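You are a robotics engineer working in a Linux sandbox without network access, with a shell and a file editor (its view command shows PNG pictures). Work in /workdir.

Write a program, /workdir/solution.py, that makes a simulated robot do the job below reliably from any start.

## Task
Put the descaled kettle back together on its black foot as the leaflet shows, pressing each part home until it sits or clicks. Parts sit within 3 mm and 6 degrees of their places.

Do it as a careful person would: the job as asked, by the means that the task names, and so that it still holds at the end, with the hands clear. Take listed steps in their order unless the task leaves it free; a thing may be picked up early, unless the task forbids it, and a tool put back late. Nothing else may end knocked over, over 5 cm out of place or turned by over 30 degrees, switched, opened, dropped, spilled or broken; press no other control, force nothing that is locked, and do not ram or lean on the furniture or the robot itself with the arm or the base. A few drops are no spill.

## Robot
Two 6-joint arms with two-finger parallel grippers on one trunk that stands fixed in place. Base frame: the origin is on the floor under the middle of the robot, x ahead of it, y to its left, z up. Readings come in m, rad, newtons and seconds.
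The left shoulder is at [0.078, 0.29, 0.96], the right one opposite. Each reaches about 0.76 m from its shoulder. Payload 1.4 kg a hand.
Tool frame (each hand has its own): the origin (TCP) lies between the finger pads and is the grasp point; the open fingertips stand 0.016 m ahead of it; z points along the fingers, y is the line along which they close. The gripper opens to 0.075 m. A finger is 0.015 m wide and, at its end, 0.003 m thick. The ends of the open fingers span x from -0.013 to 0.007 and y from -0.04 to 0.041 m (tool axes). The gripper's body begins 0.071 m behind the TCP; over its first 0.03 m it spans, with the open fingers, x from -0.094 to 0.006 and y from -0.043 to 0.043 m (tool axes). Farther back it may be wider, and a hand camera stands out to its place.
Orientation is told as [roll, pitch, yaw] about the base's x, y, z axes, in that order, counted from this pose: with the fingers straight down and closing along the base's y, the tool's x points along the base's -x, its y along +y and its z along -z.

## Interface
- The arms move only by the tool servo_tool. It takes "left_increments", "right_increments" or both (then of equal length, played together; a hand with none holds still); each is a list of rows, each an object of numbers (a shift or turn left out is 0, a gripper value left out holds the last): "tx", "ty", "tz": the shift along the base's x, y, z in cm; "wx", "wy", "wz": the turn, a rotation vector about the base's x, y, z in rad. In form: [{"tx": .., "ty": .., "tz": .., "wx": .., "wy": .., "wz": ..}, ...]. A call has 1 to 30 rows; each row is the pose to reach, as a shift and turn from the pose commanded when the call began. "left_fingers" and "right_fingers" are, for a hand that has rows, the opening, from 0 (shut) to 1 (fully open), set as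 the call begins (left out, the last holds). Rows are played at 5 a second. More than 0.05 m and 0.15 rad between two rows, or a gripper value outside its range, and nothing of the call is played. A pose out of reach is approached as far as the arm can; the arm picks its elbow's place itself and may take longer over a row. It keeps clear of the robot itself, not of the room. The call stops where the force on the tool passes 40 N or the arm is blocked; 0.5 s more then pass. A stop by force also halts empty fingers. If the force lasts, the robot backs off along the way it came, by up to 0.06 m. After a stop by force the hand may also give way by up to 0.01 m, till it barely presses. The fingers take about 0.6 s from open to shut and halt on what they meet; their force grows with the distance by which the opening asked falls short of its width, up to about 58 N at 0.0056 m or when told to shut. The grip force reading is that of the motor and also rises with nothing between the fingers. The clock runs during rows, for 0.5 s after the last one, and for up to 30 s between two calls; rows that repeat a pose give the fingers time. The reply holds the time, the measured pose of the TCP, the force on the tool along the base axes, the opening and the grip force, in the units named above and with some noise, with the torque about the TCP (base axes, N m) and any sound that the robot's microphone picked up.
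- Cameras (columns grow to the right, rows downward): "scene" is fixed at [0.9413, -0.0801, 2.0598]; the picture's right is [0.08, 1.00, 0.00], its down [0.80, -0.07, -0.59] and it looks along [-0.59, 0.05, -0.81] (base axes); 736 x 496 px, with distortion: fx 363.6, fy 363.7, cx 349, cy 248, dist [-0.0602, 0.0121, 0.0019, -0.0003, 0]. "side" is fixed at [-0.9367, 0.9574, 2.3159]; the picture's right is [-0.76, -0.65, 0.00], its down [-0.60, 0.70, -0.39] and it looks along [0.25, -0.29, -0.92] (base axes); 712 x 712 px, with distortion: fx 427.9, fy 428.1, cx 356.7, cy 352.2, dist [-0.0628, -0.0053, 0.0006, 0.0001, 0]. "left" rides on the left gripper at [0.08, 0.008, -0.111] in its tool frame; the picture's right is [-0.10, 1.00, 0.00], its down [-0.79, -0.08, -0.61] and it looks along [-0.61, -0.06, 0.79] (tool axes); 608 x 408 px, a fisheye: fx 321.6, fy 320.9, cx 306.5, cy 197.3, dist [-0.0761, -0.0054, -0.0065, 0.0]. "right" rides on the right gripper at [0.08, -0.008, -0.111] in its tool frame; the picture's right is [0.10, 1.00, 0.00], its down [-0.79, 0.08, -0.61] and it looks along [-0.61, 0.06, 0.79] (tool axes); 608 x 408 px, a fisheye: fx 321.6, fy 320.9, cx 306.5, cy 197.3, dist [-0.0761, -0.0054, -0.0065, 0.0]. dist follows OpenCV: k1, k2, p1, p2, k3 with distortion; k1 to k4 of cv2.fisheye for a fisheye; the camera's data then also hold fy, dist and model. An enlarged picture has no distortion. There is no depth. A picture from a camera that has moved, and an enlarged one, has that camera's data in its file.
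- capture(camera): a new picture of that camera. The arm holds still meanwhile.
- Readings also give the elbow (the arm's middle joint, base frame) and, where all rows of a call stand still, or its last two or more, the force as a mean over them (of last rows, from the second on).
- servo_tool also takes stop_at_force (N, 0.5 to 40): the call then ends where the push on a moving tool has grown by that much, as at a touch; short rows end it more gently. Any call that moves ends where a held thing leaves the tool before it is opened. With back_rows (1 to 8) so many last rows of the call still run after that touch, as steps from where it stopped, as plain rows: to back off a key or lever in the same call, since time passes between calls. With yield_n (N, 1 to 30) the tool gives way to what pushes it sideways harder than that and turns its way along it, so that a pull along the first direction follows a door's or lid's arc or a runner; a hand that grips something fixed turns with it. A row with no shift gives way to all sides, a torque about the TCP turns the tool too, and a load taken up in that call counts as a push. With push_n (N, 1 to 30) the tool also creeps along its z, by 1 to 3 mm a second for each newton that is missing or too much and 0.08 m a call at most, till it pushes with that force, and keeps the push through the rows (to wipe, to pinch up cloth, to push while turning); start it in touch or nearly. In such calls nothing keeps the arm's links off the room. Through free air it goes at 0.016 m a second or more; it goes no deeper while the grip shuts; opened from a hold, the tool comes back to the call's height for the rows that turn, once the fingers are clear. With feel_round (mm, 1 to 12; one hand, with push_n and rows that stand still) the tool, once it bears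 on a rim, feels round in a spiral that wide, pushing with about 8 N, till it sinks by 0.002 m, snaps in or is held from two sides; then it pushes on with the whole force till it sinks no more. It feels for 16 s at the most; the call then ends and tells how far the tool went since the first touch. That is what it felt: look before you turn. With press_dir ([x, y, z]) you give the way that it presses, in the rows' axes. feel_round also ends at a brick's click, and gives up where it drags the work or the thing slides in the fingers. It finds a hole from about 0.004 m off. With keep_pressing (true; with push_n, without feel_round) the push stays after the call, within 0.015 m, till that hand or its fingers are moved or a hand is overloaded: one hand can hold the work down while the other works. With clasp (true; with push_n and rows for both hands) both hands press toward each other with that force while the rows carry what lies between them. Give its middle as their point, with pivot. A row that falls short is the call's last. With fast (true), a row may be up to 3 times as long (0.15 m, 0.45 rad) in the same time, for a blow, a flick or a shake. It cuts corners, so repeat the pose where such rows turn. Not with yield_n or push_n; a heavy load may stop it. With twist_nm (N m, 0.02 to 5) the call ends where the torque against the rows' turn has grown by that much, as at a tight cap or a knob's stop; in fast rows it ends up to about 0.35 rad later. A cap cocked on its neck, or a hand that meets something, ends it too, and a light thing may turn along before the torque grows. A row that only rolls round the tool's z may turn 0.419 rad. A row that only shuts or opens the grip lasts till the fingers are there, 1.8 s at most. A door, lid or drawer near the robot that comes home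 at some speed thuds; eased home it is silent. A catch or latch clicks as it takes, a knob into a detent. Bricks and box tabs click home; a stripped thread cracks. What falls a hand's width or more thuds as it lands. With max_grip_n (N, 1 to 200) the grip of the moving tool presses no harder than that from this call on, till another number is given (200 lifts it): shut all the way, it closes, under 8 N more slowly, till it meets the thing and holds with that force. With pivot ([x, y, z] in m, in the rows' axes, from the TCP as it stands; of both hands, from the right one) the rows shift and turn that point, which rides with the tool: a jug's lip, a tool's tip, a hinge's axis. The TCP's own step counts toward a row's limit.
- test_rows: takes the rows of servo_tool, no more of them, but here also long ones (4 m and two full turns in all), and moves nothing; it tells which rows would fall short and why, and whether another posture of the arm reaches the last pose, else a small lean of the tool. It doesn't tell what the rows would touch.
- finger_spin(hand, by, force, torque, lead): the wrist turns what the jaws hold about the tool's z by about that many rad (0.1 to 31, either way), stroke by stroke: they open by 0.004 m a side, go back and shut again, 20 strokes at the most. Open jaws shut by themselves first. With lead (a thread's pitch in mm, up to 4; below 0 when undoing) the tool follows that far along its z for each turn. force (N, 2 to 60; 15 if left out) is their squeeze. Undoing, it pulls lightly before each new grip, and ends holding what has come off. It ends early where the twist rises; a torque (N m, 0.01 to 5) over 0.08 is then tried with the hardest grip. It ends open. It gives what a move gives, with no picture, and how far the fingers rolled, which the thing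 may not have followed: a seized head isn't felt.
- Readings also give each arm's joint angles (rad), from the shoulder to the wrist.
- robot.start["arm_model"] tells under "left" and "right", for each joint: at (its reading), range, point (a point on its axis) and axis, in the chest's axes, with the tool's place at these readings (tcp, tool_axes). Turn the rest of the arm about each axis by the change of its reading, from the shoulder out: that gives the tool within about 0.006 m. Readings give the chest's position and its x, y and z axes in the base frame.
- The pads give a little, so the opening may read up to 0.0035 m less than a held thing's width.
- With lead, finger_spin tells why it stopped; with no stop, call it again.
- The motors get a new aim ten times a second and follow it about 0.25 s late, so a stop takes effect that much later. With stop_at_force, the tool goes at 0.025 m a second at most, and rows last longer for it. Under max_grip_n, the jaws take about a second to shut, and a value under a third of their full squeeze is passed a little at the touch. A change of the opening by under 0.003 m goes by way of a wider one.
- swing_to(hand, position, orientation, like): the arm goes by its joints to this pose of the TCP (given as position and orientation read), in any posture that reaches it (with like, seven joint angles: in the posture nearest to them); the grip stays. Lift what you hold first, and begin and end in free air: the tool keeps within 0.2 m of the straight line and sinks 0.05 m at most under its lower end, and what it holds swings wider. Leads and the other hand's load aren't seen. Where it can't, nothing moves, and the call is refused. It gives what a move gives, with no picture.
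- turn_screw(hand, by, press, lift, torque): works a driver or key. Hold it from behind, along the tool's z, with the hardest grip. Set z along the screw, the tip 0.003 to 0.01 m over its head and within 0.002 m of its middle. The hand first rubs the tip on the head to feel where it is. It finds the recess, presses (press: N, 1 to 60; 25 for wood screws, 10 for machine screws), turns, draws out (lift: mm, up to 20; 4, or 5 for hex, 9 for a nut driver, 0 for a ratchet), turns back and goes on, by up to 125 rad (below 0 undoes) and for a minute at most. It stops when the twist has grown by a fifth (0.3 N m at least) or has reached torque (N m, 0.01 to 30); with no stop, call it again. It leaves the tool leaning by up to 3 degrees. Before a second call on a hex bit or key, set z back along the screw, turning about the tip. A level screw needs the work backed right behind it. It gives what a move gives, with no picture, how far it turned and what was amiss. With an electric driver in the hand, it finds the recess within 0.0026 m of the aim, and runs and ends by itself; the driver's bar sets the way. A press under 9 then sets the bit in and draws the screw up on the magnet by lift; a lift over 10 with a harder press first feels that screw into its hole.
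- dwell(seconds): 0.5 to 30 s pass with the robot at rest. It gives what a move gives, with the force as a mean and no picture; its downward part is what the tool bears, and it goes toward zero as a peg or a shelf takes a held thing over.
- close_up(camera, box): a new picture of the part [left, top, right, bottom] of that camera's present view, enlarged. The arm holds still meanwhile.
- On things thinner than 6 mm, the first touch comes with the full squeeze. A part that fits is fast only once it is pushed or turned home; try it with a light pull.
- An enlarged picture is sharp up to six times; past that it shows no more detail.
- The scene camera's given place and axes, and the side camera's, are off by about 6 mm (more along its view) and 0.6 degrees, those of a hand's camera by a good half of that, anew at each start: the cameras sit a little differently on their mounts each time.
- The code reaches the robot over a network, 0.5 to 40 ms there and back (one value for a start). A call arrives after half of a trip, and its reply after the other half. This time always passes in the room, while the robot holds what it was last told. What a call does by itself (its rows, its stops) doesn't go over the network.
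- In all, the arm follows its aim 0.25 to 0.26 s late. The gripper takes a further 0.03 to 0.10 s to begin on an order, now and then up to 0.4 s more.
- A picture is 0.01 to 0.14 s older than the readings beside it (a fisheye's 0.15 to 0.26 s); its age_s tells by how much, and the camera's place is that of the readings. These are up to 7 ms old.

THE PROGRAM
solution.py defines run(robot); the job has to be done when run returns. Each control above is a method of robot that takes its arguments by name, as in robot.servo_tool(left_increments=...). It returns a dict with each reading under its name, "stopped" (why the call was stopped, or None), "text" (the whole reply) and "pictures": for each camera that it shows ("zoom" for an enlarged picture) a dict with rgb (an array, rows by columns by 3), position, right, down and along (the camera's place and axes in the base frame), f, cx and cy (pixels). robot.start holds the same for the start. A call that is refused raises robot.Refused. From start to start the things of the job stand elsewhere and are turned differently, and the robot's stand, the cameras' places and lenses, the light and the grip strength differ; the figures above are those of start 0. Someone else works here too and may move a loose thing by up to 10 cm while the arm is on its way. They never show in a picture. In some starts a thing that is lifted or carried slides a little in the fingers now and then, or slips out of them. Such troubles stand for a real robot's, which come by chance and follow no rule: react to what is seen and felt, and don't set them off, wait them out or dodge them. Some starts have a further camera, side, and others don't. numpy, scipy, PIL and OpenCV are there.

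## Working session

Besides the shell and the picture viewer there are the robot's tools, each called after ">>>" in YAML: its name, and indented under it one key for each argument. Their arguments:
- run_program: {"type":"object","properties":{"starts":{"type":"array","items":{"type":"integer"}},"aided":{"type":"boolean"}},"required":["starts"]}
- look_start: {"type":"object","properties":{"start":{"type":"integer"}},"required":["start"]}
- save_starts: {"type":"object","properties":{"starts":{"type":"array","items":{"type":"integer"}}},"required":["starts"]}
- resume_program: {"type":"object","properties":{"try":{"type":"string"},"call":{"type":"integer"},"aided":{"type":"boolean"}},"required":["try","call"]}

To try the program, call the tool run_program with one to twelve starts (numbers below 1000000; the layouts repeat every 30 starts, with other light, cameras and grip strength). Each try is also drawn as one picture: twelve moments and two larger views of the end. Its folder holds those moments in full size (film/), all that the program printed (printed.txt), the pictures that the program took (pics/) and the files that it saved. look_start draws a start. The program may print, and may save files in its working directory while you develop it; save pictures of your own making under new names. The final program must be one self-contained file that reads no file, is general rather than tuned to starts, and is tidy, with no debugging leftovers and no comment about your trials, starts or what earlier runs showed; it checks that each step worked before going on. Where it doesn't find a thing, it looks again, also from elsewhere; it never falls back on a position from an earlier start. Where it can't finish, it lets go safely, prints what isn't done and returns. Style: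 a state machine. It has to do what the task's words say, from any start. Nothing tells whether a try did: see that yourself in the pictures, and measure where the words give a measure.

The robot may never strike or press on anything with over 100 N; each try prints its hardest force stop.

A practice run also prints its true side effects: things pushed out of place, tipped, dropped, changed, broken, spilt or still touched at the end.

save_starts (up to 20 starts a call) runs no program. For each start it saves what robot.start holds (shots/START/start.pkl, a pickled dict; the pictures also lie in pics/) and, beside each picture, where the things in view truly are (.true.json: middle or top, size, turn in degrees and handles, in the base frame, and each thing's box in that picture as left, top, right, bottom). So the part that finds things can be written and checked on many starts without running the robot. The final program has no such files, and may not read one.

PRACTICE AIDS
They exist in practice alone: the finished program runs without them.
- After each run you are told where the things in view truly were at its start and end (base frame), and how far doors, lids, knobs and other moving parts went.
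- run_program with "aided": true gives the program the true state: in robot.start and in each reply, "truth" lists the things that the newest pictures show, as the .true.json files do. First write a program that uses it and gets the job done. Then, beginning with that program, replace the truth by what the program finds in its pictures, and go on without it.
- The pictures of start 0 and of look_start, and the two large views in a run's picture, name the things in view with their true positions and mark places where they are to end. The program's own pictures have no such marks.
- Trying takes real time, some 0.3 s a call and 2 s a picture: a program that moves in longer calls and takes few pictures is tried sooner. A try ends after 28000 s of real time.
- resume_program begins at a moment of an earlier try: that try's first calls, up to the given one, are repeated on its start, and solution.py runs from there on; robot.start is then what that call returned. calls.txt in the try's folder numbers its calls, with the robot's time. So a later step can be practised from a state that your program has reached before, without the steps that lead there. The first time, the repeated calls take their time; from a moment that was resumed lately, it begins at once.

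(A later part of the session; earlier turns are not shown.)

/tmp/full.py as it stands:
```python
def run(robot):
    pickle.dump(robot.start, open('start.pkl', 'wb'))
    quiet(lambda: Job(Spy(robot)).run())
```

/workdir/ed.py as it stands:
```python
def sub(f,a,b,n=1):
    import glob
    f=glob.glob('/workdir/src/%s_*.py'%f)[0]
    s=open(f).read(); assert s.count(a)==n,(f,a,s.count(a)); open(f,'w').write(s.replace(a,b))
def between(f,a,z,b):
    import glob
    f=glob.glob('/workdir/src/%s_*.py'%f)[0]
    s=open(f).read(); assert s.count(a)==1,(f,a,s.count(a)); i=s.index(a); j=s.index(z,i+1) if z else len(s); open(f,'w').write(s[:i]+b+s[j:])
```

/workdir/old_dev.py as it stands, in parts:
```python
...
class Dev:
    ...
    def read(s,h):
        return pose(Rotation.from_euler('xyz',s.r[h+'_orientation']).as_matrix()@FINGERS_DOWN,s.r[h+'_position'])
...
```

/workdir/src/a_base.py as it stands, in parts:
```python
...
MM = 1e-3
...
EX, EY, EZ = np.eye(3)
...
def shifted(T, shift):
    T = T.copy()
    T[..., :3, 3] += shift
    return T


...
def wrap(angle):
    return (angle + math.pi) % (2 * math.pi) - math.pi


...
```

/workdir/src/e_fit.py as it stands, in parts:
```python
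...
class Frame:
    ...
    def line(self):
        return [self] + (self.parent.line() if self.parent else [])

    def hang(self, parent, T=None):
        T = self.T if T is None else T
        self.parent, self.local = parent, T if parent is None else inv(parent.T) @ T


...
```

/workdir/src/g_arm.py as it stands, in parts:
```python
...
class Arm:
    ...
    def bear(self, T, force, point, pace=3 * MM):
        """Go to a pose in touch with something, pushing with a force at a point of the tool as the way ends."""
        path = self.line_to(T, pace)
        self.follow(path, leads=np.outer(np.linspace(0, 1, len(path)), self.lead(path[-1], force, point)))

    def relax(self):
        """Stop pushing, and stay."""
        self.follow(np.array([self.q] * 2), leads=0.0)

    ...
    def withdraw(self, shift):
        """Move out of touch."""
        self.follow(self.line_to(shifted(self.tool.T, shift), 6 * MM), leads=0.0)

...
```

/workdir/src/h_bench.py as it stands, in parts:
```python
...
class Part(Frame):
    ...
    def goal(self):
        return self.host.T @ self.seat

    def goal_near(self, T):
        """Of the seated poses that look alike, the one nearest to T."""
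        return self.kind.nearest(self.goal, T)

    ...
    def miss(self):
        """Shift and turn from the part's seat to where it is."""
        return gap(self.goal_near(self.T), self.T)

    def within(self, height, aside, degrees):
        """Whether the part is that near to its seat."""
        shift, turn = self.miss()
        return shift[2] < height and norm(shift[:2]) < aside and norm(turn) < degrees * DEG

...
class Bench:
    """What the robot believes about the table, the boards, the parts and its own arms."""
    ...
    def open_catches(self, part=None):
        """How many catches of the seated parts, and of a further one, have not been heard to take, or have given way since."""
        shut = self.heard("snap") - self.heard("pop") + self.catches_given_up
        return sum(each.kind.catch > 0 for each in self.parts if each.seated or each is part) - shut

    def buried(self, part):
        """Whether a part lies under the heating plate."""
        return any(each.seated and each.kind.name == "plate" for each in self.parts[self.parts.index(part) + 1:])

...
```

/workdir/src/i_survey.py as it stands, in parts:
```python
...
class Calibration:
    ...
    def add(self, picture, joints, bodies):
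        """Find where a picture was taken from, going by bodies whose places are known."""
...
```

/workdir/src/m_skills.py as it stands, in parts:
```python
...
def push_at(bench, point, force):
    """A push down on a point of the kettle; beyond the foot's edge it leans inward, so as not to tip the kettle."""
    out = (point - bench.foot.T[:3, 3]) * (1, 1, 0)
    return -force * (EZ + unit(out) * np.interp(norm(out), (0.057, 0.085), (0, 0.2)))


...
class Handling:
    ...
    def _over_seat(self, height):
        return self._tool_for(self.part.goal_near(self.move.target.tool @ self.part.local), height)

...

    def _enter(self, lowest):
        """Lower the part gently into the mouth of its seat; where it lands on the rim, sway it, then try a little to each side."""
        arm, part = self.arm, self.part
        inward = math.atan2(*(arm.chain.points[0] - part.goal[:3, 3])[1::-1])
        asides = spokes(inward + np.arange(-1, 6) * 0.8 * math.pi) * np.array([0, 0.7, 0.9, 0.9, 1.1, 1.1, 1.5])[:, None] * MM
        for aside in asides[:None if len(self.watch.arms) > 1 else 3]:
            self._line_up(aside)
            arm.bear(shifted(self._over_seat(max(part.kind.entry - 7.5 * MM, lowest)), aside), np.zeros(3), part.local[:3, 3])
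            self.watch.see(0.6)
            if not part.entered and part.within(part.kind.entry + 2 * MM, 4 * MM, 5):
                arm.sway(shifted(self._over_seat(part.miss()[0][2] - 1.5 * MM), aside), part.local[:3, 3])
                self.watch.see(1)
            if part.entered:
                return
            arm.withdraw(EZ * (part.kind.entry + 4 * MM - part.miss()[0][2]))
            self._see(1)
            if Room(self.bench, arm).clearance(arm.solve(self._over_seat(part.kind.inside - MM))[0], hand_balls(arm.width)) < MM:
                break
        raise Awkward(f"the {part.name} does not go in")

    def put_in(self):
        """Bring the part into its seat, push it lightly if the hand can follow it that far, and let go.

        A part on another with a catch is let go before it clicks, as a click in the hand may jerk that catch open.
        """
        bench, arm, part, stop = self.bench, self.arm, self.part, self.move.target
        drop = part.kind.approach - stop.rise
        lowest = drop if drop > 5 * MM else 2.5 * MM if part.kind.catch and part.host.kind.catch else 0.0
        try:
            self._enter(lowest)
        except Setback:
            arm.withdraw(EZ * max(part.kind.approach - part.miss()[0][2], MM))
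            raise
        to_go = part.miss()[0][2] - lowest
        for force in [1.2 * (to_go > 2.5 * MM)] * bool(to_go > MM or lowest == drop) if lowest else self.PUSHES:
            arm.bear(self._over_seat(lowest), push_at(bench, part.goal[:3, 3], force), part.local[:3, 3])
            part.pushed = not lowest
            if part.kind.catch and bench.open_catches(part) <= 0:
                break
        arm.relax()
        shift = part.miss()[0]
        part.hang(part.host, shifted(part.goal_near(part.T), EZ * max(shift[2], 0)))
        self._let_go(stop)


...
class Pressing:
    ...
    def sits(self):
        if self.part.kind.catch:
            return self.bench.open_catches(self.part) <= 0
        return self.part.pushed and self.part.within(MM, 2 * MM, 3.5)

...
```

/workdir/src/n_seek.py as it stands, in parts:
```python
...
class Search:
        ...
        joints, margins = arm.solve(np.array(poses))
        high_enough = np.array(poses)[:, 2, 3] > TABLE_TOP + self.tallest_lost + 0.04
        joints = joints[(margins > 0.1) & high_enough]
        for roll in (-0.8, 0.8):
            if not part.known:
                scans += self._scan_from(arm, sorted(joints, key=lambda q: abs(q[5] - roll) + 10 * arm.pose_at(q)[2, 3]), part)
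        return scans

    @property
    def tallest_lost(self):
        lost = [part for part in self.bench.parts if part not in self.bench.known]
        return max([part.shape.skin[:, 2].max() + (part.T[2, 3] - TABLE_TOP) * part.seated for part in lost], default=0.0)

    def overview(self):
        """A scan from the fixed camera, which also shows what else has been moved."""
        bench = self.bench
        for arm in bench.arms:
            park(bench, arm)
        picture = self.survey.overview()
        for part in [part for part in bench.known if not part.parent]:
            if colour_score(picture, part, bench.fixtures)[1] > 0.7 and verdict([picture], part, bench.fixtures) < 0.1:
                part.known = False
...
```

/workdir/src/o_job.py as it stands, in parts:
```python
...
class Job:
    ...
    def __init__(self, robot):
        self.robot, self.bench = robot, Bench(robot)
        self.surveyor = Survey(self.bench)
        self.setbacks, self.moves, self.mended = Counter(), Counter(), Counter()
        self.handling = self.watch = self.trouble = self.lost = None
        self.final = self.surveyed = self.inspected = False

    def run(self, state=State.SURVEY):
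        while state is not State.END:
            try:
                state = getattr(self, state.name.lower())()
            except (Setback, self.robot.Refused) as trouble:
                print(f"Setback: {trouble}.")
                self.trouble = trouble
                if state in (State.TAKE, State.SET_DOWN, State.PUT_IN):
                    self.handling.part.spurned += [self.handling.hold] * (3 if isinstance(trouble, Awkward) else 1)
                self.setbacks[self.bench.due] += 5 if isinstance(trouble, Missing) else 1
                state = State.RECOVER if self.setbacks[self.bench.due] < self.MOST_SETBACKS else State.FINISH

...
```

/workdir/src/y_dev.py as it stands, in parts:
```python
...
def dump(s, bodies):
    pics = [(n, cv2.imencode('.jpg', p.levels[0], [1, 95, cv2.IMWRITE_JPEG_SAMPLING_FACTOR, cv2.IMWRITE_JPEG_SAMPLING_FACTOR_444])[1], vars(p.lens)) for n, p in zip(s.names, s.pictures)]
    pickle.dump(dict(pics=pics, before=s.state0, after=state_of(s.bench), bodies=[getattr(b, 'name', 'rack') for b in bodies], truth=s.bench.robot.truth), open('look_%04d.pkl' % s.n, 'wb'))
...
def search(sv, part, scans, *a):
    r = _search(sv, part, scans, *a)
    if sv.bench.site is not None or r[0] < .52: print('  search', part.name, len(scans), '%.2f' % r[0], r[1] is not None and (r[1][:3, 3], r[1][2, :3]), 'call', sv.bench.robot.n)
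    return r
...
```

```bash
cd /workdir && PYTHONPATH=. python3 - <<'E'
from ed import *
sub('h','''    def buried(self, part):
''','''    def clicked(self, part):
        return part.kind.catch > 0 and self.open_catches(part) <= 0

    def buried(self, part):
''')
sub('m','''            if not part.entered and part.within(part.kind.entry + 2 * MM, 4 * MM, 5):
''','''            if not self._inside and part.within(part.kind.entry + 2 * MM, 4 * MM, 5):
''')
sub('m','''            if part.entered:
                return
''','''            if self._inside:
                return
''')
sub('m','''    def _enter(self, lowest):
''','''    @property
    def _inside(self):
        return self.part.entered or self.bench.clicked(self.part)

    def _enter(self, lowest):
''')
sub('m','''            arm.withdraw(EZ * max(part.kind.approach - part.miss()[0][2], MM))
            raise
''','''            if not bench.clicked(part):
                arm.withdraw(EZ * max(part.kind.approach - part.miss()[0][2], MM))
                raise
''')
sub('m','''            arm.bear(self._over_seat(lowest), push_at(bench, part.goal[:3, 3], force), part.local[:3, 3])
            part.pushed = not lowest
            if part.kind.catch and bench.open_catches(part) <= 0:
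                break
        arm.relax()
        shift = part.miss()[0]
        part.hang(part.host, shifted(part.goal_near(part.T), EZ * max(shift[2], 0)))
''','''            if not bench.clicked(part):
                arm.bear(self._over_seat(lowest), push_at(bench, part.goal[:3, 3], force), part.local[:3, 3])
            part.pushed = not lowest
        arm.relax()
        height = 0.0 if bench.clicked(part) else max(part.miss()[0][2], 0)
        part.hang(part.host, shifted(part.goal_near(part.T), EZ * height))
''')
sub('m','''            return self.bench.open_catches(self.part) <= 0
''','''            return self.bench.clicked(self.part)
''')
E
cat src/i_survey.py src/n_seek.py; cat full.py mk.sh
```

```text
# ------------------------------------------------------------------ survey

def stitch(tiles):
    """One picture's data from enlarged tiles of the same camera."""
    focal = min(tile["f"] for tile in tiles)
    lenses = [Lens(tile) for tile in tiles]
    low = np.min([-lens.centre * focal / lens.focal for lens in lenses], axis=0)
    size = np.max([(lens.size - lens.centre) * focal / lens.focal - low for lens in lenses], axis=0).astype(int)
    rgb = np.zeros((size[1], size[0], 3), np.uint8)
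    for tile, lens in zip(tiles, lenses):
        warp = np.column_stack([np.diag(focal / lens.focal), -lens.centre * focal / lens.focal - low])
        cv2.warpAffine(np.ascontiguousarray(tile["rgb"], np.uint8), warp, rgb.shape[1::-1], rgb, cv2.INTER_LINEAR, cv2.BORDER_TRANSPARENT)
    return {"rgb": rgb, "f": focal, "cx": -low[0], "cy": -low[1]}


def still(picture, bodies):
    """Pin a picture to its camera's present pose, with the bodies that now may be in its way."""
    camera = Frame(picture.frame.T)
    picture.frame, picture.shade = camera, 0.0
    picture.blinds = [Frame(inv(camera.T) @ body.T, camera, shape=body.shape) for body in bodies]
    return picture


class Calibration:
    """Pictures from one hand, and the errors of the arm and of the camera's mount that they reveal."""

    SLOP = doubt(0.6, 0.08)

    def __init__(self, arm):
        self.arm, self.mount = arm, arm.camera.local
        self.prior = linalg.block_diag(np.diag(Arm.DOUBTS ** 2), arm.camera.covariance)
        self.values, self.covariance = np.zeros(len(self.prior)), self.prior
        self.views = []

    def camera(self, joints, values):
        return self.arm.pose_with(joints, values[:-6]) @ nudged(self.mount, values[-6:])

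    def expect(self, joints):
        """The camera's pose by the present values, and how it changes with them."""
        T = self.camera(joints, self.values)
        return T, np.array([offset(T, self.camera(joints, self.values + step)) for step in np.eye(len(self.values)) * 1e-4]).T / 1e-4

    def add(self, picture, joints, bodies):
        """Find where a picture was taken from, going by bodies whose places are known."""
        T, A = self.expect(joints)
        camera = picture.frame
        camera.local, camera.covariance = T, A @ self.covariance @ A.T + doubt(3, 0.5)
        sizes = np.sqrt(np.diag(camera.covariance))
        bodies, edges, guesses = [body for body in bodies if picture.faces(body)], EdgeMap(picture, 1), []
        outline = outline_of(picture, bodies, bodies, 6) if bodies else [()]
        if len(outline[0]) < 60:
            return False
        for roll in np.arange(-round(sizes[5] / 0.009), round(sizes[5] / 0.009) + 1) * 0.025:
            camera.local = nudged(T, np.r_[0, 0, 0, 0, 0, roll])
            shift, worth = edges.slide(*outline, 3 * picture.lens.focal[0] * math.hypot(sizes[3:5].max(), sizes[:2].max() / 0.25))
            middle = picture.pixels(outline[0]).mean(0)
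            guesses.append((worth, turned(camera.T, swing(picture.rays(middle + shift), picture.rays(middle)), picture.eye)))
        camera.local = max(guesses, key=lambda guess: guess[0])[1]
        matches, _ = fit([picture], bodies, bodies, [camera], (9, 6, 4, 2.5), [T], 8)
        if score(matches) < 0.28:
            return False
        gain = self.covariance @ A.T @ np.linalg.inv(camera.covariance)
        self.values, self.covariance = self.values + gain @ offset(T, camera.T), self.covariance - gain @ A @ self.covariance
        self.views.append((picture, joints))
        return True

    def linearise(self):
        """The cameras' poses and their joint covariance as known before any picture."""
        poses, slopes = zip(*[self.expect(joints) for _, joints in self.views])
        A = np.vstack(slopes)
        covariance = A @ self.prior @ A.T + np.kron(np.eye(len(poses)), self.SLOP)
        return poses, A, covariance

    def conclude(self):
        """Hand the errors that explain the cameras' fitted poses to the arm."""
        for _ in range(2):
            poses, A, covariance = self.linearise()
            seen = np.concatenate([offset(T, picture.frame.T) for T, (picture, _) in zip(poses, self.views)])
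            self.values = self.prior @ A.T @ np.linalg.solve(covariance, seen + A @ self.values)
        self.arm.errors, self.arm.camera.local = self.values[:-6], nudged(self.mount, self.values[-6:])
        self.arm.note(self.arm.reply)


class Survey:
    """Finds the boards and the parts, and measures the arms against them."""

    # Tool poses from which a hand's camera sees its half of the table: x, y, z, yaw, pitch, lean.
    TOUR = [(0.27, 0.30, 0.98, 0, 4, 0), (0.34, 0.38, 0.94, -45, 0, -15), (0.46, 0.38, 0.93, -85, 20, 0),
            (0.55, 0.32, 0.93, -108, 32, 0), (0.46, 0.14, 0.93, 85, 18, 0), (0.34, 0.10, 0.93, 45, 0, 15),
            (0.28, 0.14, 0.94, -20, -8, 0)]
    # Large and plainly coloured parts are looked for first, so that they cannot be taken for the others.
    ORDER = "gauge pipe seal jug lid foot plate handle knob cap thermostat lens filter block switch".split()
    SURE, LIKELY = 0.52, 0.42

    def __init__(self, bench):
        self.bench = bench
        self.scene = Frame(given_pose(bench.robot.start["pictures"]["scene"]), None, doubt(6, 0.6))

    def overview(self, detail=1.4):
        """A picture of the whole work zone from the fixed camera, enlarged to so many pixels to the millimetre."""
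        robot = self.bench.robot
        lens = Lens(robot.start["pictures"]["scene"])
        zone = np.array(list(itertools.product(*(np.arange(*span, 0.03) for span in ZONE), (TABLE_TOP, TABLE_TOP + 0.1))))
        pixels = np.clip(lens.pixels(carry(inv(self.scene.T), zone)), 0, lens.size - 1)
        size = lens.size / np.clip(detail / MM * norm(self.scene.T[:3, 3] - zone.mean(0)) / lens.focal[0], 1.2, 6)
        tiles = []
        for cell in np.unique((pixels - pixels.min(0)) // (size - 8), axis=0):
            low = np.clip(pixels.min(0) + cell * (size - 8) - 4, 0, lens.size - 1 - size)
            tiles.append(robot.close_up(camera="scene", box=[int(value) for value in (*low, *(low + size))])["pictures"]["zoom"])
        picture = Picture(stitch(tiles), self.scene, np.ones(3))
        picture.white = table_colour([picture])
        return still(picture, [piece for arm in self.bench.arms for piece in arm.hand])

    def tour(self, arm):
        """Pictures of the table from one hand, each with the joint angles at which it was taken."""
        views = []
        for stop in self.TOUR:
            arm.sweep([arm.posture(*stop)], WIDEST)
            views.append((still(arm.picture(), arm.hand), arm.q - arm.errors[6:]))
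        arm.white = table_colour([picture for picture, _ in views])
        for picture, _ in views:
            picture.white = arm.white
        return views

    @staticmethod
    def measure_mount(arm):
        """Find how the camera sits on the hand, from where it sees the fingers as they open."""
        camera, given = arm.camera, arm.camera.local
        for width in (0.012, 0.04, 0.07):
            arm.set_fingers(width)
            picture = arm.picture(carry(arm.tool.T, [(x, y, z) for x, z in ((-14, 22), (8, -40)) for y in (-45, 45)] * np.array(MM)))
            prior = camera.local
            if prior is given:
                outline = outline_of(picture, arm.fingers, arm.hand, 4)
                shift, _ = EdgeMap(picture, 1).slide(*outline, 11 * MM * picture.scale(arm.tool.T[:3, 3]))
                tips = arm.tool.T[:3, 3]
                seen = picture.eye + picture.rays(picture.pixels(tips) + shift) * norm(tips - picture.eye)
                camera.hang(arm.tool, shifted(camera.T, tips - seen))
            _, covariance = fit([picture], arm.fingers, arm.hand, [camera], (3, 2, 1.2, 0.8), [prior])
            camera.covariance = covariance + doubt(0.15, 0.02)

    def adjust(self, overview, calibrations, reaches):
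        """Fit all cameras and all known bodies at once."""
        bench = self.bench
        pictures, priors, blocks = [overview], [self.scene.T], [self.scene.covariance]
        means = [np.zeros(6)]
        for calibration in calibrations:
            poses, A, covariance = calibration.linearise()
            pictures += [picture for picture, _ in calibration.views]
            priors += poses
            means.append(-A @ calibration.values)
            blocks.append(covariance)
        bodies = bench.fixtures
        for board in bench.boards:
            priors.append(upright(*board.T[:2, 3], TABLE_TOP, heading(board.T)))
            blocks.append(doubt((20, 20, 0.05), (0.02, 0.02, 4)))
        for part in bench.known:
            rest = bench.rest_of(part.kind, part.T, 15)
            priors.append(part.T if rest is None else rest)
            blocks.append(doubt(8, 6) if rest is None else into(rest, doubt(8, (2.5, 2.5, 6))))
        fit(pictures, bodies, bodies, [picture.frame for picture in pictures] + bodies, reaches, priors, 8,
            linalg.block_diag(*blocks), np.concatenate(means + [np.zeros(6 * len(bodies))]))
        for calibration in calibrations:
            calibration.conclude()
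        return pictures

    def search(self, part, scans, count, every_rest):
        """Look for a part in each scan, and try what turns up against all the pictures."""
        bench, pictures, best = self.bench, [scan.picture for scan in scans], (0.0, None)
        holder = HOLDERS.get(part.kind.name)

        def guesses():
            if holder:
                yield bench.rack.T @ upright(*np.array([*holder[:2], BOARD[2]]) * MM)
            for rests, scan in itertools.product([part.kind.usual_rests] + [part.kind.rests] * every_rest, scans):
                yield from [T for _, T in scan.find(part.kind, rests, count)[:2]]

        for T in guesses():
            body = Frame(T, None, doubt(3, 4), part.shape)
            fit(pictures, [body], bench.fixtures, [body], (4, 2.5, 1.5, 1), spacing=3)
            if bench.may_lie(part.kind, body.middle):
                best = max(best, (verdict(pictures, body, bench.fixtures), body.T), key=lambda result: result[0])
            if best[0] > self.SURE:
                break
        return best

    def in_order(self):
        return sorted([part for part in self.bench.parts if not part.known], key=lambda part: self.ORDER.index(part.kind.name))

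    def gather(self, scans, needed, count, every_rest=False):
        for part in self.in_order():
            worth, T = self.search(part, scans, count, every_rest)
            if worth > needed:
                part.hang(None, T)
                part.known = True
                settle_twins([scan.picture for scan in scans], part, self.bench.fixtures)

    def run(self):
        bench = self.bench
        for arm in bench.arms:
            arm.sweep([arm.parked])
        overview = self.overview()
        scan = Scan(bench, overview)
        for board, side in zip(bench.boards, (-1, 1)):
            scan.find_board(board, side)
        self.adjust(overview, [], (5, 3, 2))
        self.gather([Scan(bench, overview)], self.SURE, 6)
        calibrations = []
        for arm in bench.arms:
            views = self.tour(arm)
            self.measure_mount(arm)
            arm.sweep([arm.parked])
            calibration = Calibration(arm)
            for _ in range(2):
                views = [view for view in views if not calibration.add(*view, bench.fixtures)]
            if len(calibration.views) < 3:
                raise Setback(f"the {arm.name} hand's pictures do not agree with the overview")
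            calibrations.append(calibration)
        self.adjust(overview, calibrations, (6, 4, 3))
        pictures = self.adjust(overview, calibrations, (2, 1.5))
        self.scene.local = overview.frame.T
        for part in bench.known:
            part.known = verdict(pictures, part, bench.fixtures) > self.LIKELY
        if self.in_order():
            scans = [Scan(bench, picture) for picture in pictures]
            self.gather(scans, self.SURE, 3)
            self.gather(scans, self.LIKELY, 3, every_rest=True)
        for part in bench.known:
            part.last_sight = part.middle, min(verdict([overview], part, bench.fixtures), 0.5)


# ------------------------------------------------------ looking for lost parts

class Search:
    """Looks for parts that are not where they were: close by, then over the whole table, then from many sides."""

    def __init__(self, survey):
        self.survey, self.bench = survey, survey.bench

    def _scan_from(self, arm, postures, lost=None):
        """A scan from the first of some postures that the arm can get to."""
        bench = self.bench
        room = Room(bench, arm)
        for q in postures:
            corners = room.clearance(q, ROUGH_HAND, 0.03) > 0.02 and route_to(bench, arm, q, WIDEST)
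            if corners:
                arm.sweep(corners)
                arm.set_fingers(WIDEST)
                look = Look(bench, [arm])
                look.fit(bench.fixtures, [])
                if lost:
                    self._try_nearby(look, lost)
                return [Scan(bench, still(look.pictures[0], arm.hand))]
        return []

    def _try_nearby(self, look, part):
        """See whether a lost part, with all that sits on it, has only been pushed along, or has come to sit in its place."""
        bench, before = self.bench, part.local
        group = sorted([each for each in bench.parts if part in each.line()], key=lambda each: -each.shape.radius)
        seats = [{part: (part.goal, doubt((1, 1, 4), 3))}] if part is bench.due and part.host in bench.known else []
        part.known, part.covariance = True, into(before, doubt((4, 4, 1), (2, 2, 8)))
        look.fit(group, [part], seats)
        look.consider(look.shoves(part, group[:2], 0.1))
        if not (part.seated or part.entered):
            look.consider(look.tumbles(part))
        part.known = look.verdict(group[0]) > Survey.SURE
        if not part.known:
            part.local = before

    def glance(self, part):
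        """Scans, from up to two sides, of where a part was thought to be, by the nearer free hand."""
        bench, scans = self.bench, []
        place = np.r_[part.middle[:2], TABLE_TOP]
        arm = min(bench.arms, key=lambda arm: norm(place - arm.chain.points[0]) + 0.3 * norm(place - arm.tool.T[:3, 3]) + bool(arm.held))
        park(bench, bench.other(arm))
        part.hang(None)
        part.known, poses = False, []
        for distance, elevation, azimuth in itertools.product((0.27, 0.33, 0.39), (65, 50, 78), np.arange(0, 360, 20) * DEG):
            eye = place - rot(EZ * azimuth) @ rot(EY * elevation * DEG) @ EX * distance
            poses.append(pose(rot(EZ * azimuth) @ rot(EY * (elevation - 62) * DEG) @ FINGERS_DOWN, eye) @ pose(None, -arm.camera.local[:3, 3]))
        joints, margins = arm.solve(np.array(poses))
        high_enough = np.array(poses)[:, 2, 3] > TABLE_TOP + self.tallest_lost + 0.04
        joints = joints[(margins > 0.1) & high_enough]
        for roll in (-0.8, 0.8):
            if not part.known:
                scans += self._scan_from(arm, sorted(joints, key=lambda q: abs(q[5] - roll) + 10 * arm.pose_at(q)[2, 3]), part)
        return scans

    @property
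    def tallest_lost(self):
        lost = [part for part in self.bench.parts if part not in self.bench.known]
        return max([part.shape.skin[:, 2].max() + (part.T[2, 3] - TABLE_TOP) * part.seated for part in lost], default=0.0)

    def overview(self):
        """A scan from the fixed camera, which also shows what else has been moved."""
        bench = self.bench
        for arm in bench.arms:
            park(bench, arm)
        picture = self.survey.overview()
        for part in [part for part in bench.known if not part.parent]:
            if colour_score(picture, part, bench.fixtures)[1] > 0.7 and verdict([picture], part, bench.fixtures) < 0.1:
                part.known = False
        return [Scan(bench, picture)]

    def check_table(self):
        """Make sure that the fixed camera still shows each loose part as it did before, where no arm hides it."""
        bench, picture = self.bench, self.survey.overview(0.5)
        picture.shade = SHADE
        centres, radii = map(np.concatenate, zip(*[arm.balls(arm.q, ROUGH_HAND) for arm in bench.arms]))
        for part in bench.lying:
            apart = np.linalg.norm(np.cross(centres - part.middle, unit(picture.eye - part.middle)), axis=1) - radii
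            if not part.seated and apart.min() > part.shape.radius and colour_score(picture, part, bench.fixtures)[1] > 0.85:
                (place, before), now = part.last_sight, verdict([picture], part, bench.fixtures)
                part.last_sight = part.middle, now
                if now < 0.5 * (before if norm(place - part.middle) < 4 * MM else min(before, 0.5)) - 0.08:
                    raise Lost(part)

    def check_heading(self, part):
        """Have the fixed camera tell which way a nearly round part faces, as a hand's view may miss what shows it."""
        if len(part.kind.twins) > 1:
            for arm in self.bench.arms:
                park(self.bench, arm)
            settle_twins([self.survey.overview(0.8)], part, self.bench.fixtures)

    def tours(self):
        scans = []
        for arm in [arm for arm in self.bench.arms if not arm.held]:
            for x, y, z, *angles in Survey.TOUR:
                lowest = max(z, TABLE_TOP + self.tallest_lost + 0.05)
                scans += self._scan_from(arm, [arm.posture(x, y, lowest + more, *angles) for more in (0, 0.04, 0.08)])
            park(self.bench, arm)
        return scans

    def _find_kettle(self, scans):
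        """Look for the foot with all that sits on it."""
        bench, foot, pictures = self.bench, self.bench.foot, [scan.picture for scan in scans]
        group = [part for part in bench.parts if foot in part.line()]
        mark = max(group, key=lambda part: part.shape.radius)
        raised, best = inv(foot.T) @ mark.T, (Survey.LIKELY, foot.local, False)
        for _, T in [found for scan in scans for found in scan.find(mark.kind, [shifted(mark.kind.rests[0], EZ * raised[2, 3])], 4)]:
            T = T @ inv(raised)
            foot.local, foot.covariance = upright(*T[:2, 3], bench.ground(T[:3, 3]), heading(T)), doubt((8, 8, 1), (1, 1, 8))
            fit(pictures, group, bench.fixtures + group, [foot], (8, 5, 3, 2, 1))
            best = max(best, (verdict(pictures, mark, bench.fixtures + group), foot.local, True), key=lambda result: result[0])
        _, foot.local, foot.known = best

    def _gather(self, scans, needed):
        if scans and not self.bench.foot.known and self.bench.foot.seated:
            self._find_kettle(scans)
        if scans and (self.bench.foot.known or not self.bench.foot.seated):
            self.survey.gather(scans, needed, 4, every_rest=True)

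    def run(self, part):
        """Look for a part, beginning where it was last thought to be, if anywhere."""
        scans = self.glance(part) if part.known else []
        if not part.known:
            self._gather(scans, Survey.SURE)
        if not part.known:
            scans += self.overview()
            self._gather(scans[-1:], Survey.LIKELY)
        if not part.known:
            scans = self.tours() + scans
            self._gather(scans, Survey.LIKELY)
        if not part.known:
            raise Missing(f"the {part.name} is nowhere to be seen")
        if not part.parent:
            self.check_heading(part)
def run(robot):
    pickle.dump(robot.start, open('start.pkl', 'wb')); LIMIT[0] = 2700
    quiet(lambda: Job(Spy(robot)).run())
cd /workdir; cat src/[a-w]_*.py src/y_dev.py ${1:-/tmp/e.py} > solution.py; python3 -m py_compile solution.py
```

```bash
cd /workdir && cat src/[a-w]_*.py > /tmp/all.py && python3 - <<'E'
import ast,re,collections
s=open('/tmp/all.py').read();t=ast.parse(s)
W=collections.Counter()
for n in ast.walk(t):
    if isinstance(n,ast.Name) and isinstance(n.ctx,ast.Load): W[n.id]+=1
    if isinstance(n,ast.Attribute) and isinstance(n.ctx,ast.Load): W[n.attr]+=1
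un=set()
for n in ast.walk(t):
    if isinstance(n,(ast.FunctionDef,ast.ClassDef)) and not W[n.name] and not n.name.startswith('__'): un.add(n.name)
    if isinstance(n,ast.Name) and isinstance(n.ctx,ast.Store) and not W[n.id]: un.add(n.id)
    if isinstance(n,ast.Attribute) and isinstance(n.ctx,ast.Store) and not W[n.attr]: un.add('.'+n.attr)
    if isinstance(n,(ast.Import,ast.ImportFrom)):
        for a in n.names:
            if not W[a.asname or a.name]: un.add('import '+a.name)
print(sorted(un))
for f in ast.walk(t):
    if isinstance(f,ast.FunctionDef):
        L={n.id for n in ast.walk(f) if isinstance(n,ast.Name) and isinstance(n.ctx,ast.Load)}
        S={n.id for n in ast.walk(f) if isinstance(n,ast.Name) and isinstance(n.ctx,ast.Store)}|{a.arg for a in f.args.args}
        d=S-L-{'_','self'}
        if d: print(f.name,d)
        if f.end_lineno-f.lineno>40: print('long',f.name,f.end_lineno-f.lineno)
print(collections.Counter(min(len(l)//10*10,150) for l in s.split('\n') if len(l)>=120))
E
grep -n '#' /tmp/all.py | grep -v -- '-----' | cut -c1-170; sed -n 1,60p src/a_base.py
```

```text
['Job', '_', 'choose', 'inspect', 'mend', 'press', 'recover', 'seek', 'wrap']
long make_kinds 53
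Counter({120: 86, 130: 41, 140: 8, 150: 1})
494:# Ranges of log brightness, log(red / green) and log(green / blue), relative to the table top.
852:# Each part is drawn as it sits in the kettle: z up from its lowest point, x toward the handle.
956:# The parts come on two boards. One has holders: x, y, half length, half width and height.
1131:# The leaflet's steps: part, its kind, the part that it sits on, and where on that one (mm).
1151:# Cross-sections of a finger in the tool frame: z, its back (x), and its inner and outer face (y from the jaw).
1238:    # How far off the arm's base (shift, turn) and its joints' zeros may be.
1244:    # Sets of joints with which a small correction can be made, and how unsteady each joint is (m).
1488:# Front and top (mm) of the slab that carries the arms.
1529:    # The room on the table and the leaflet's near left corner, from the middle of the board with the holders.
1892:    # Tool poses from which a hand's camera sees its half of the table: x, y, z, yaw, pitch, lean.
1896:    # Large and plainly coloured parts are looked for first, so that they cannot be taken for the others.
2160:# A hold at one end of a move: the part's pose, the tool's, the jaws' opening there, the empty
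2161:# hand's way off, and the height that is free for the full hand.
2164:# What all moves of a part cost, the first of them, and whether that ends at the part's place.
2976:    # The push (N) for a part with no catch, how later pushes grow, and the most that the kettle bears unsteadied.
3268:    # How many setbacks, and how many moves in all, one step of the leaflet may take.
3270:    # How far from its seat a part may be in height, sideways and in degrees.
import copy
import functools
import itertools
import math
import re
from collections import Counter, namedtuple
from contextlib import contextmanager
from enum import Enum, auto

import cv2
import numpy as np
from scipy import linalg, ndimage
from scipy.spatial import ConvexHull, cKDTree
from scipy.spatial.transform import Rotation

MM = 1e-3
DEG = math.pi / 180
EX, EY, EZ = np.eye(3)
FINGERS_DOWN = np.diag([-1.0, 1.0, -1.0])
TABLE_TOP = 0.74
WIDEST, EMPTY = 0.075, 0.0015


class Setback(Exception):
    """A step did not go as meant: the job has to look again and plan anew."""


class Crowded(Setback):
    """The arms are too near to each other."""


class Awkward(Setback):
    """The chosen grasp does not serve."""


class Missing(Setback):
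    """A whole search has not turned up a part."""


class Lost(Setback):
    """A part is not where it was believed to be."""

    def __init__(self, part):
        super().__init__(f"the {part.name} is not where it was thought to be")
        self.part = part


# ---------------------------------------------------------------- geometry

def unit(v):
    v = np.asarray(v, float)
    return v / (np.linalg.norm(v, axis=-1, keepdims=True) + 1e-15)


def norm(v):
    return float(np.linalg.norm(v))


def rot(vector):
    """Rotation matrix of a rotation vector."""
```

```bash
cd /workdir && grep -n -A4 '^def wrap' src/a_base.py; awk 'length>135{print FILENAME": "$0}' src/[a-w]_*.py
```

```text
129:def wrap(angle):
130-    return (angle + math.pi) % (2 * math.pi) - math.pi
131-
132-
133-def skew(v):
src/e_fit.py:         plain, like = (likeness(profile / self.picture.white, shape.paint[self.index, None], shade) for shade in (0, self.picture.shade))
src/e_fit.py:         quality *= np.where(border, np.maximum((0.1 + 0.9 * inner) * (1 - 0.4 * plain[:, 6:]), sheen), 0.1 + 0.5 * np.minimum(inner, outer))
src/e_fit.py:         self.maps = np.concatenate([self._strip(image[top:top + self.STRIP + 8])[:, 4:-4] for top in range(0, len(image) - 8, self.STRIP)], 1)
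src/e_fit.py:         return np.stack([cv2.GaussianBlur(strength * (np.maximum(np.cos(angle - 2 * math.pi * b / self.BINS), 0) ** 2 - 0.15), (0, 0), 0.7)
src/g_arm.py:             rows = [dict(zip(("tx", "ty", "tz", "wx", "wy", "wz"), np.r_[shift * 100, turn].round(5).tolist())) for shift, turn in steps]
src/g_arm.py:             self.lag.learn(np.where(np.abs(way) > 0.9, way, np.sign(moved) * (np.abs(moved) > 2 * noise)), read - self.read_joints, noise)
src/g_arm.py:             costs = [norm(miss - J @ step) ** 2 + norm(self.UNSTEADY[team] / 1.5 / slack[0]) ** 2 for step, team in zip(steps, self.TEAMS)]
src/i_survey.py:         cv2.warpAffine(np.ascontiguousarray(tile["rgb"], np.uint8), warp, rgb.shape[1::-1], rgb, cv2.INTER_LINEAR, cv2.BORDER_TRANSPARENT)
src/j_room.py:                         np.array([(x, y, z, r) for y in (-42, 0, 42) for x, z, r in ((-3, 0, 22), (-18, -35, 32), (-62, -52, 32))]) * MM])
src/j_room.py:                 over = sum((np.linalg.norm(places - top, axis=1) < np.minimum(0.06 + 0.2 * away.min(1), 0.08)).any() for top in open_tops)
src/j_room.py:             joints, margins = arm.solve(np.array([[shifted(T, way * step * MM) for step in (5, 10, 15, 20)] for way in [-T[:3, 2]] + ways]))
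src/k_plan.py:             return room.clearance(room.arm.solve(np.array([shifted(tool, shift) for shift in shifts]))[0], hand_balls(opening), 6 * MM).min()
src/k_plan.py:         self.kind = part.kind.with_holds(part.spurned, holder and Grasp(inv(part.local), inv(part.local)[:3, 3], holder.width + MM, 3.0))
src/k_plan.py:         self.now, self.then = ([Room(bench, arm, bodies, [bench.other(arm).parked]) for arm in bench.arms] for bodies in (others, others + coming))
src/k_plan.py:                 in_hand = penalties + functools.reduce(np.minimum, (end.least + cost for end, cost in zip(ends, before) if cost < best.cost))
src/l_eyes.py:         self.results.append((worth, {frame: (frame.local, covariance[6 * i:6 * i + 6, 6 * i:6 * i + 6]) for i, frame in enumerate(frames)}))
src/l_eyes.py:     for distance, roll, dip, aside in itertools.product((0.22, 0.27, 0.32, 0.38), (0, -45, 45, -90, 90), (66, 76), (0, -18, 18, -34, 34)):
src/m_skills.py:             length, found = np.sum([Match(picture, foot, self.bench.screens, 0.8 * MM).support(0.06) for picture in look.pictures], axis=0)
src/m_skills.py:                 cost = abs(norm((moved.mean(0) - arm.chain.points[0])[:2]) - 0.38) - min(rooms[arm][1].coarse.query(moved)[0].min(), 0.03)
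src/n_seek.py:         arm = min(bench.arms, key=lambda arm: norm(place - arm.chain.points[0]) + 0.3 * norm(place - arm.tool.T[:3, 3]) + bool(arm.held))
src/n_seek.py:             poses.append(pose(rot(EZ * azimuth) @ rot(EY * (elevation - 62) * DEG) @ FINGERS_DOWN, eye) @ pose(None, -arm.camera.local[:3, 3]))
src/o_job.py:         suspect = min([part for part in seated[0].line()[1:] + seated if part.kind.catch and not bench.buried(part)], key=self.mended.__getitem__, default=None)
```

```bash
cd /workdir && cp -r src bak/src_pre34 && PYTHONPATH=. python3 - <<'E'
from ed import *
import ast,glob,io,tokenize
sub('a','''def wrap(angle):
    return (angle + math.pi) % (2 * math.pi) - math.pi


''','')
sub('a','''import copy
''','''"""Puts the descaled kettle back together on its foot, in the leaflet's order.

Every part has a small geometric model whose edges are fitted to the cameras' pictures. A first survey finds the
parts and measures the arms against them. Then a state machine (Job, at the end) takes part after part, sets it
down for a better grasp where need be, lines it up over its seat while both hands watch, and presses it home.
A step counts as done only once it is seen to sit or heard to click; else the job looks again and plans anew.
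"""

import copy
''')
sub('o','''        suspect = min([part for part in seated[0].line()[1:] + seated if part.kind.catch and not bench.buried(part)], key=self.mended.__getitem__, default=None)
''','''        suspects = [part for part in seated[0].line()[1:] + seated if part.kind.catch and not bench.buried(part)]
        suspect = min(suspects, key=lambda part: self.mended[part], default=None)
''')
sub('o','''except (Setback, self.robot.Refused) as trouble:''','''except self.troubles as trouble:''',2)
sub('o','''        self.robot, self.bench = robot, Bench(robot)
''','''        # A fit or a plan that has nothing to go by fails with one of the last three.
        self.troubles = (Setback, robot.Refused, ValueError, IndexError, cv2.error)
        self.bench = Bench(robot)
''')
LIM=130
def wrapline(l,lead):
    # lead: column of brackets open at the start of the line
    st=list(lead);c=[];q=None;i=0
    while i<len(l):
        ch=l[i]
        if q:
            if ch==q: q=None
        elif ch=='"': q=ch
        elif ch in '([{': st.append(i+1)
        elif ch in ')]}':
            if st: st.pop()
        elif st:
            if l[i:i+2]==', ': c.append((len(st)+.3,i+1,st[-1]))
            for k,p in ((' for ',0),(' if ',.1),(' else ',.2),(' and ',.2),(' or ',.2),(' + ',.5)):
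                if l[i:i+len(k)]==k: c.append((len(st)+p,i,st[-1]))
        i+=1
    import re
    c=[x for x in c if x[1]<=LIM and x[2]+len(l[x[1]:].lstrip())<=LIM and x[2]<70 and not re.search(r'(for|lambda) [\w, ()]*,$',l[:x[1]].split(' in ')[-1] if ' in ' in l[:x[1]] else l[:x[1]])]
    if not c: return None
    _,i,col=min(c,key=lambda x:(x[0],-x[1]))
    return l[:i]+'\n'+' '*col+l[i:].lstrip()
for f in sorted(glob.glob('src/[a-w]_*.py')):
    s=open(f).read();L=s.split('\n')
    for n,l in enumerate(L):
        if len(l)>LIM:
            w=None if '"""' in l or l.lstrip().startswith('#') else wrapline(l,[])
            if w: L[n]=w;print(w)
            else: print('!!',f,l)
    t='\n'.join(L);assert ast.dump(ast.parse(s))==ast.dump(ast.parse(t));open(f,'w').write(t)
E
grep -n "self.robot\|job.robot" src/o_job.py src/y_dev.py
```

```text
        return core + outward * self.rounding[index,
                                              None], outward, outline, outline | (frontal & (self.kind[index] != self.OUTLINE))
        plain, like = (likeness(profile / self.picture.white, shape.paint[self.index, None], shade)
                       for shade in (0, self.picture.shade))
        quality *= np.where(border, np.maximum((0.1 + 0.9 * inner) * (1 - 0.4 * plain[:, 6:]), sheen),
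                            0.1 + 0.5 * np.minimum(inner, outer))
!! src/e_fit.py         """Length, in pixels, of the visible edges beyond a distance from the body's axis, and how much of it the picture bears out."""
        self.maps = np.concatenate([self._strip(image[top:top + self.STRIP + 8])[:, 4:-4]
                                    for top in range(0, len(image) - 8, self.STRIP)], 1)
        return np.stack([cv2.GaussianBlur(strength * (np.maximum(np.cos(angle - 2 * math.pi * b / self.BINS), 0) ** 2 - 0.15),
                                          (0, 0), 0.7)
        shape.hull("black",
                   [(x, side * y, z) for x in (62, 90.8) for y, z in ((8.7, 36), (16, 36), (16, 50), (11.5, 50), (8.7, 45))])
    deep, firm = [((-6, 2), 0.0)], [((-2, 2), 0.0), ((-1, 6), 0.0), ((-1, 8), 0.2), ((0, 9.5), 0.7), ((-5, 8), 0.8),
                                    ((0, 11), 1.6)]
            rows = [dict(zip(("tx", "ty", "tz", "wx", "wy", "wz"), np.r_[shift * 100, turn].round(5).tolist()))
                    for shift, turn in steps]
            noise = np.hypot(0.002,
                             0.9 * MM * np.linalg.norm(np.linalg.pinv(self.chain.jacobian(self.q, np.zeros(3)))[:, :3], axis=1))
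            self.lag.learn(np.where(np.abs(way) > 0.9, way, np.sign(moved) * (np.abs(moved) > 2 * noise)),
                           read - self.read_joints, noise)
        path, margins = self.solve(np.array([blend(start, end, share)
                                             for share in eased(max(norm(shift), 0.2 * norm(turn)), pace)]))
            costs = [norm(miss - J @ step) ** 2 + norm(self.UNSTEADY[team] / 1.5 / slack[0]) ** 2
                     for step, team in zip(steps, self.TEAMS)]
        return self.in_zone(point) and all(norm(point - part.middle) > 1.5 * kind.girth
                                           for part in self.known if part.kind is kind)
    screens, pictures = [screen
                         for screen in screens if screen is not part], [picture for picture in pictures if picture.faces(part)]
        cv2.warpAffine(np.ascontiguousarray(tile["rgb"], np.uint8), warp, rgb.shape[1::-1], rgb, cv2.INTER_LINEAR,
                       cv2.BORDER_TRANSPARENT)
        return T, np.array([offset(T, self.camera(joints, self.values + step))
                            for step in np.eye(len(self.values)) * 1e-4]).T / 1e-4
            picture = arm.picture(carry(arm.tool.T,
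                                        [(x, y, z) for x, z in ((-14, 22), (8, -40)) for y in (-45, 45)] * np.array(MM)))
                        np.array([(x, y, z, r) for y in (-42, 0, 42)
                                  for x, z, r in ((-3, 0, 22), (-18, -35, 32), (-62, -52, 32))]) * MM])
        detours = [(max(level - first[2], 0) + max(level - last[2], 0) + (0 if aside is None else 0.02 + abs(aside)), level,
                    aside)
                over = sum((np.linalg.norm(places - top, axis=1) < np.minimum(0.06 + 0.2 * away.min(1), 0.08)).any()
                           for top in open_tops)
            joints, margins = arm.solve(np.array([[shifted(T, way * step * MM) for step in (5, 10, 15, 20)]
                                                  for way in [-T[:3, 2]] + ways]))
        heights = ups[:, :, 3] + ups[:, :, 0] * HAND_CORNERS[:,
                                                             0] - np.abs(ups[:, :, 1]) * half + ups[:, :, 2] * HAND_CORNERS[:, 2]
            return room.clearance(room.arm.solve(np.array([shifted(tool, shift) for shift in shifts]))[0], hand_balls(opening),
                                  6 * MM).min()
                if 0.3 * (rank
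                          + number) + tightness(carried) < best[0] and own_clearance(opening, shifts) > 0.5 * gap_ - 0.5 * MM:
            return Move(totals[choice], source.rooms[side].arm, kind.grasps[column],
                        *[station.stops[hold] for station, hold in holds])
        self.kind = part.kind.with_holds(part.spurned, holder
                                         and Grasp(inv(part.local), inv(part.local)[:3, 3], holder.width + MM, 3.0))
        self.now, self.then = ([Room(bench, arm, bodies, [bench.other(arm).parked]) for arm in bench.arms]
                               for bodies in (others, others + coming))
                            lying, *tipping = [Station(self.then, kind, kind.variants(upright(*spot, yaw) @ way), 0.022,
                                                       self.TAKING)
                in_hand = penalties + functools.reduce(np.minimum,
                                                       (end.least + cost for end, cost in zip(ends, before) if cost < best.cost))
            strain = (max(norm((spot - arm.chain.points[0])[:2]) - reach
                          for arm, reach in zip(bench.arms, (0.38, 0.35))) / 0.06) ** 2
        self.results.append((worth, {frame: (frame.local, covariance[6 * i:6 * i + 6, 6 * i:6 * i + 6])
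                                     for i, frame in enumerate(frames)}))
        slid, _ = edges.slide(*outline_of(picture, bodies, self.bench.screens, 2 * edges.stride),
                              self.CELL * picture.scale(middle))
    for distance, roll, dip, aside in itertools.product((0.22, 0.27, 0.32, 0.38), (0, -45, 45, -90, 90), (66, 76),
                                                        (0, -18, 18, -34, 34)):
            length, found = np.sum([Match(picture, foot, self.bench.screens, 0.8 * MM).support(0.06)
                                    for picture in look.pictures], axis=0)
!! src/m_skills.py         """Lower the part gently into the mouth of its seat; where it lands on the rim, sway it, then try a little to each side."""
                push_down(arm, T, np.clip(part.miss()[0][2], 0, 0.02), push_at(bench, point, force)
                          if other in arms else -force * EZ)
        rooms = [Room(bench, arm, [body for body in bench.lying if body is not part], [bench.other(arm).parked])
                 for arm in bench.arms]
!! src/m_skills.py                 cost = abs(norm((moved.mean(0) - arm.chain.points[0])[:2]) - 0.38) - min(rooms[arm][1].coarse.query(moved)[0].min(), 0.03)
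        arm = min(bench.arms,
                  key=lambda arm: norm(place - arm.chain.points[0]) + 0.3 * norm(place - arm.tool.T[:3, 3]) + bool(arm.held))
            poses.append(pose(rot(EZ * azimuth) @ rot(EY * (elevation - 62) * DEG) @ FINGERS_DOWN,
                              eye) @ pose(None, -arm.camera.local[:3, 3]))
        for _, T in [found for scan in scans
                     for found in scan.find(mark.kind, [shifted(mark.kind.rests[0], EZ * raised[2, 3])], 4)]:
```

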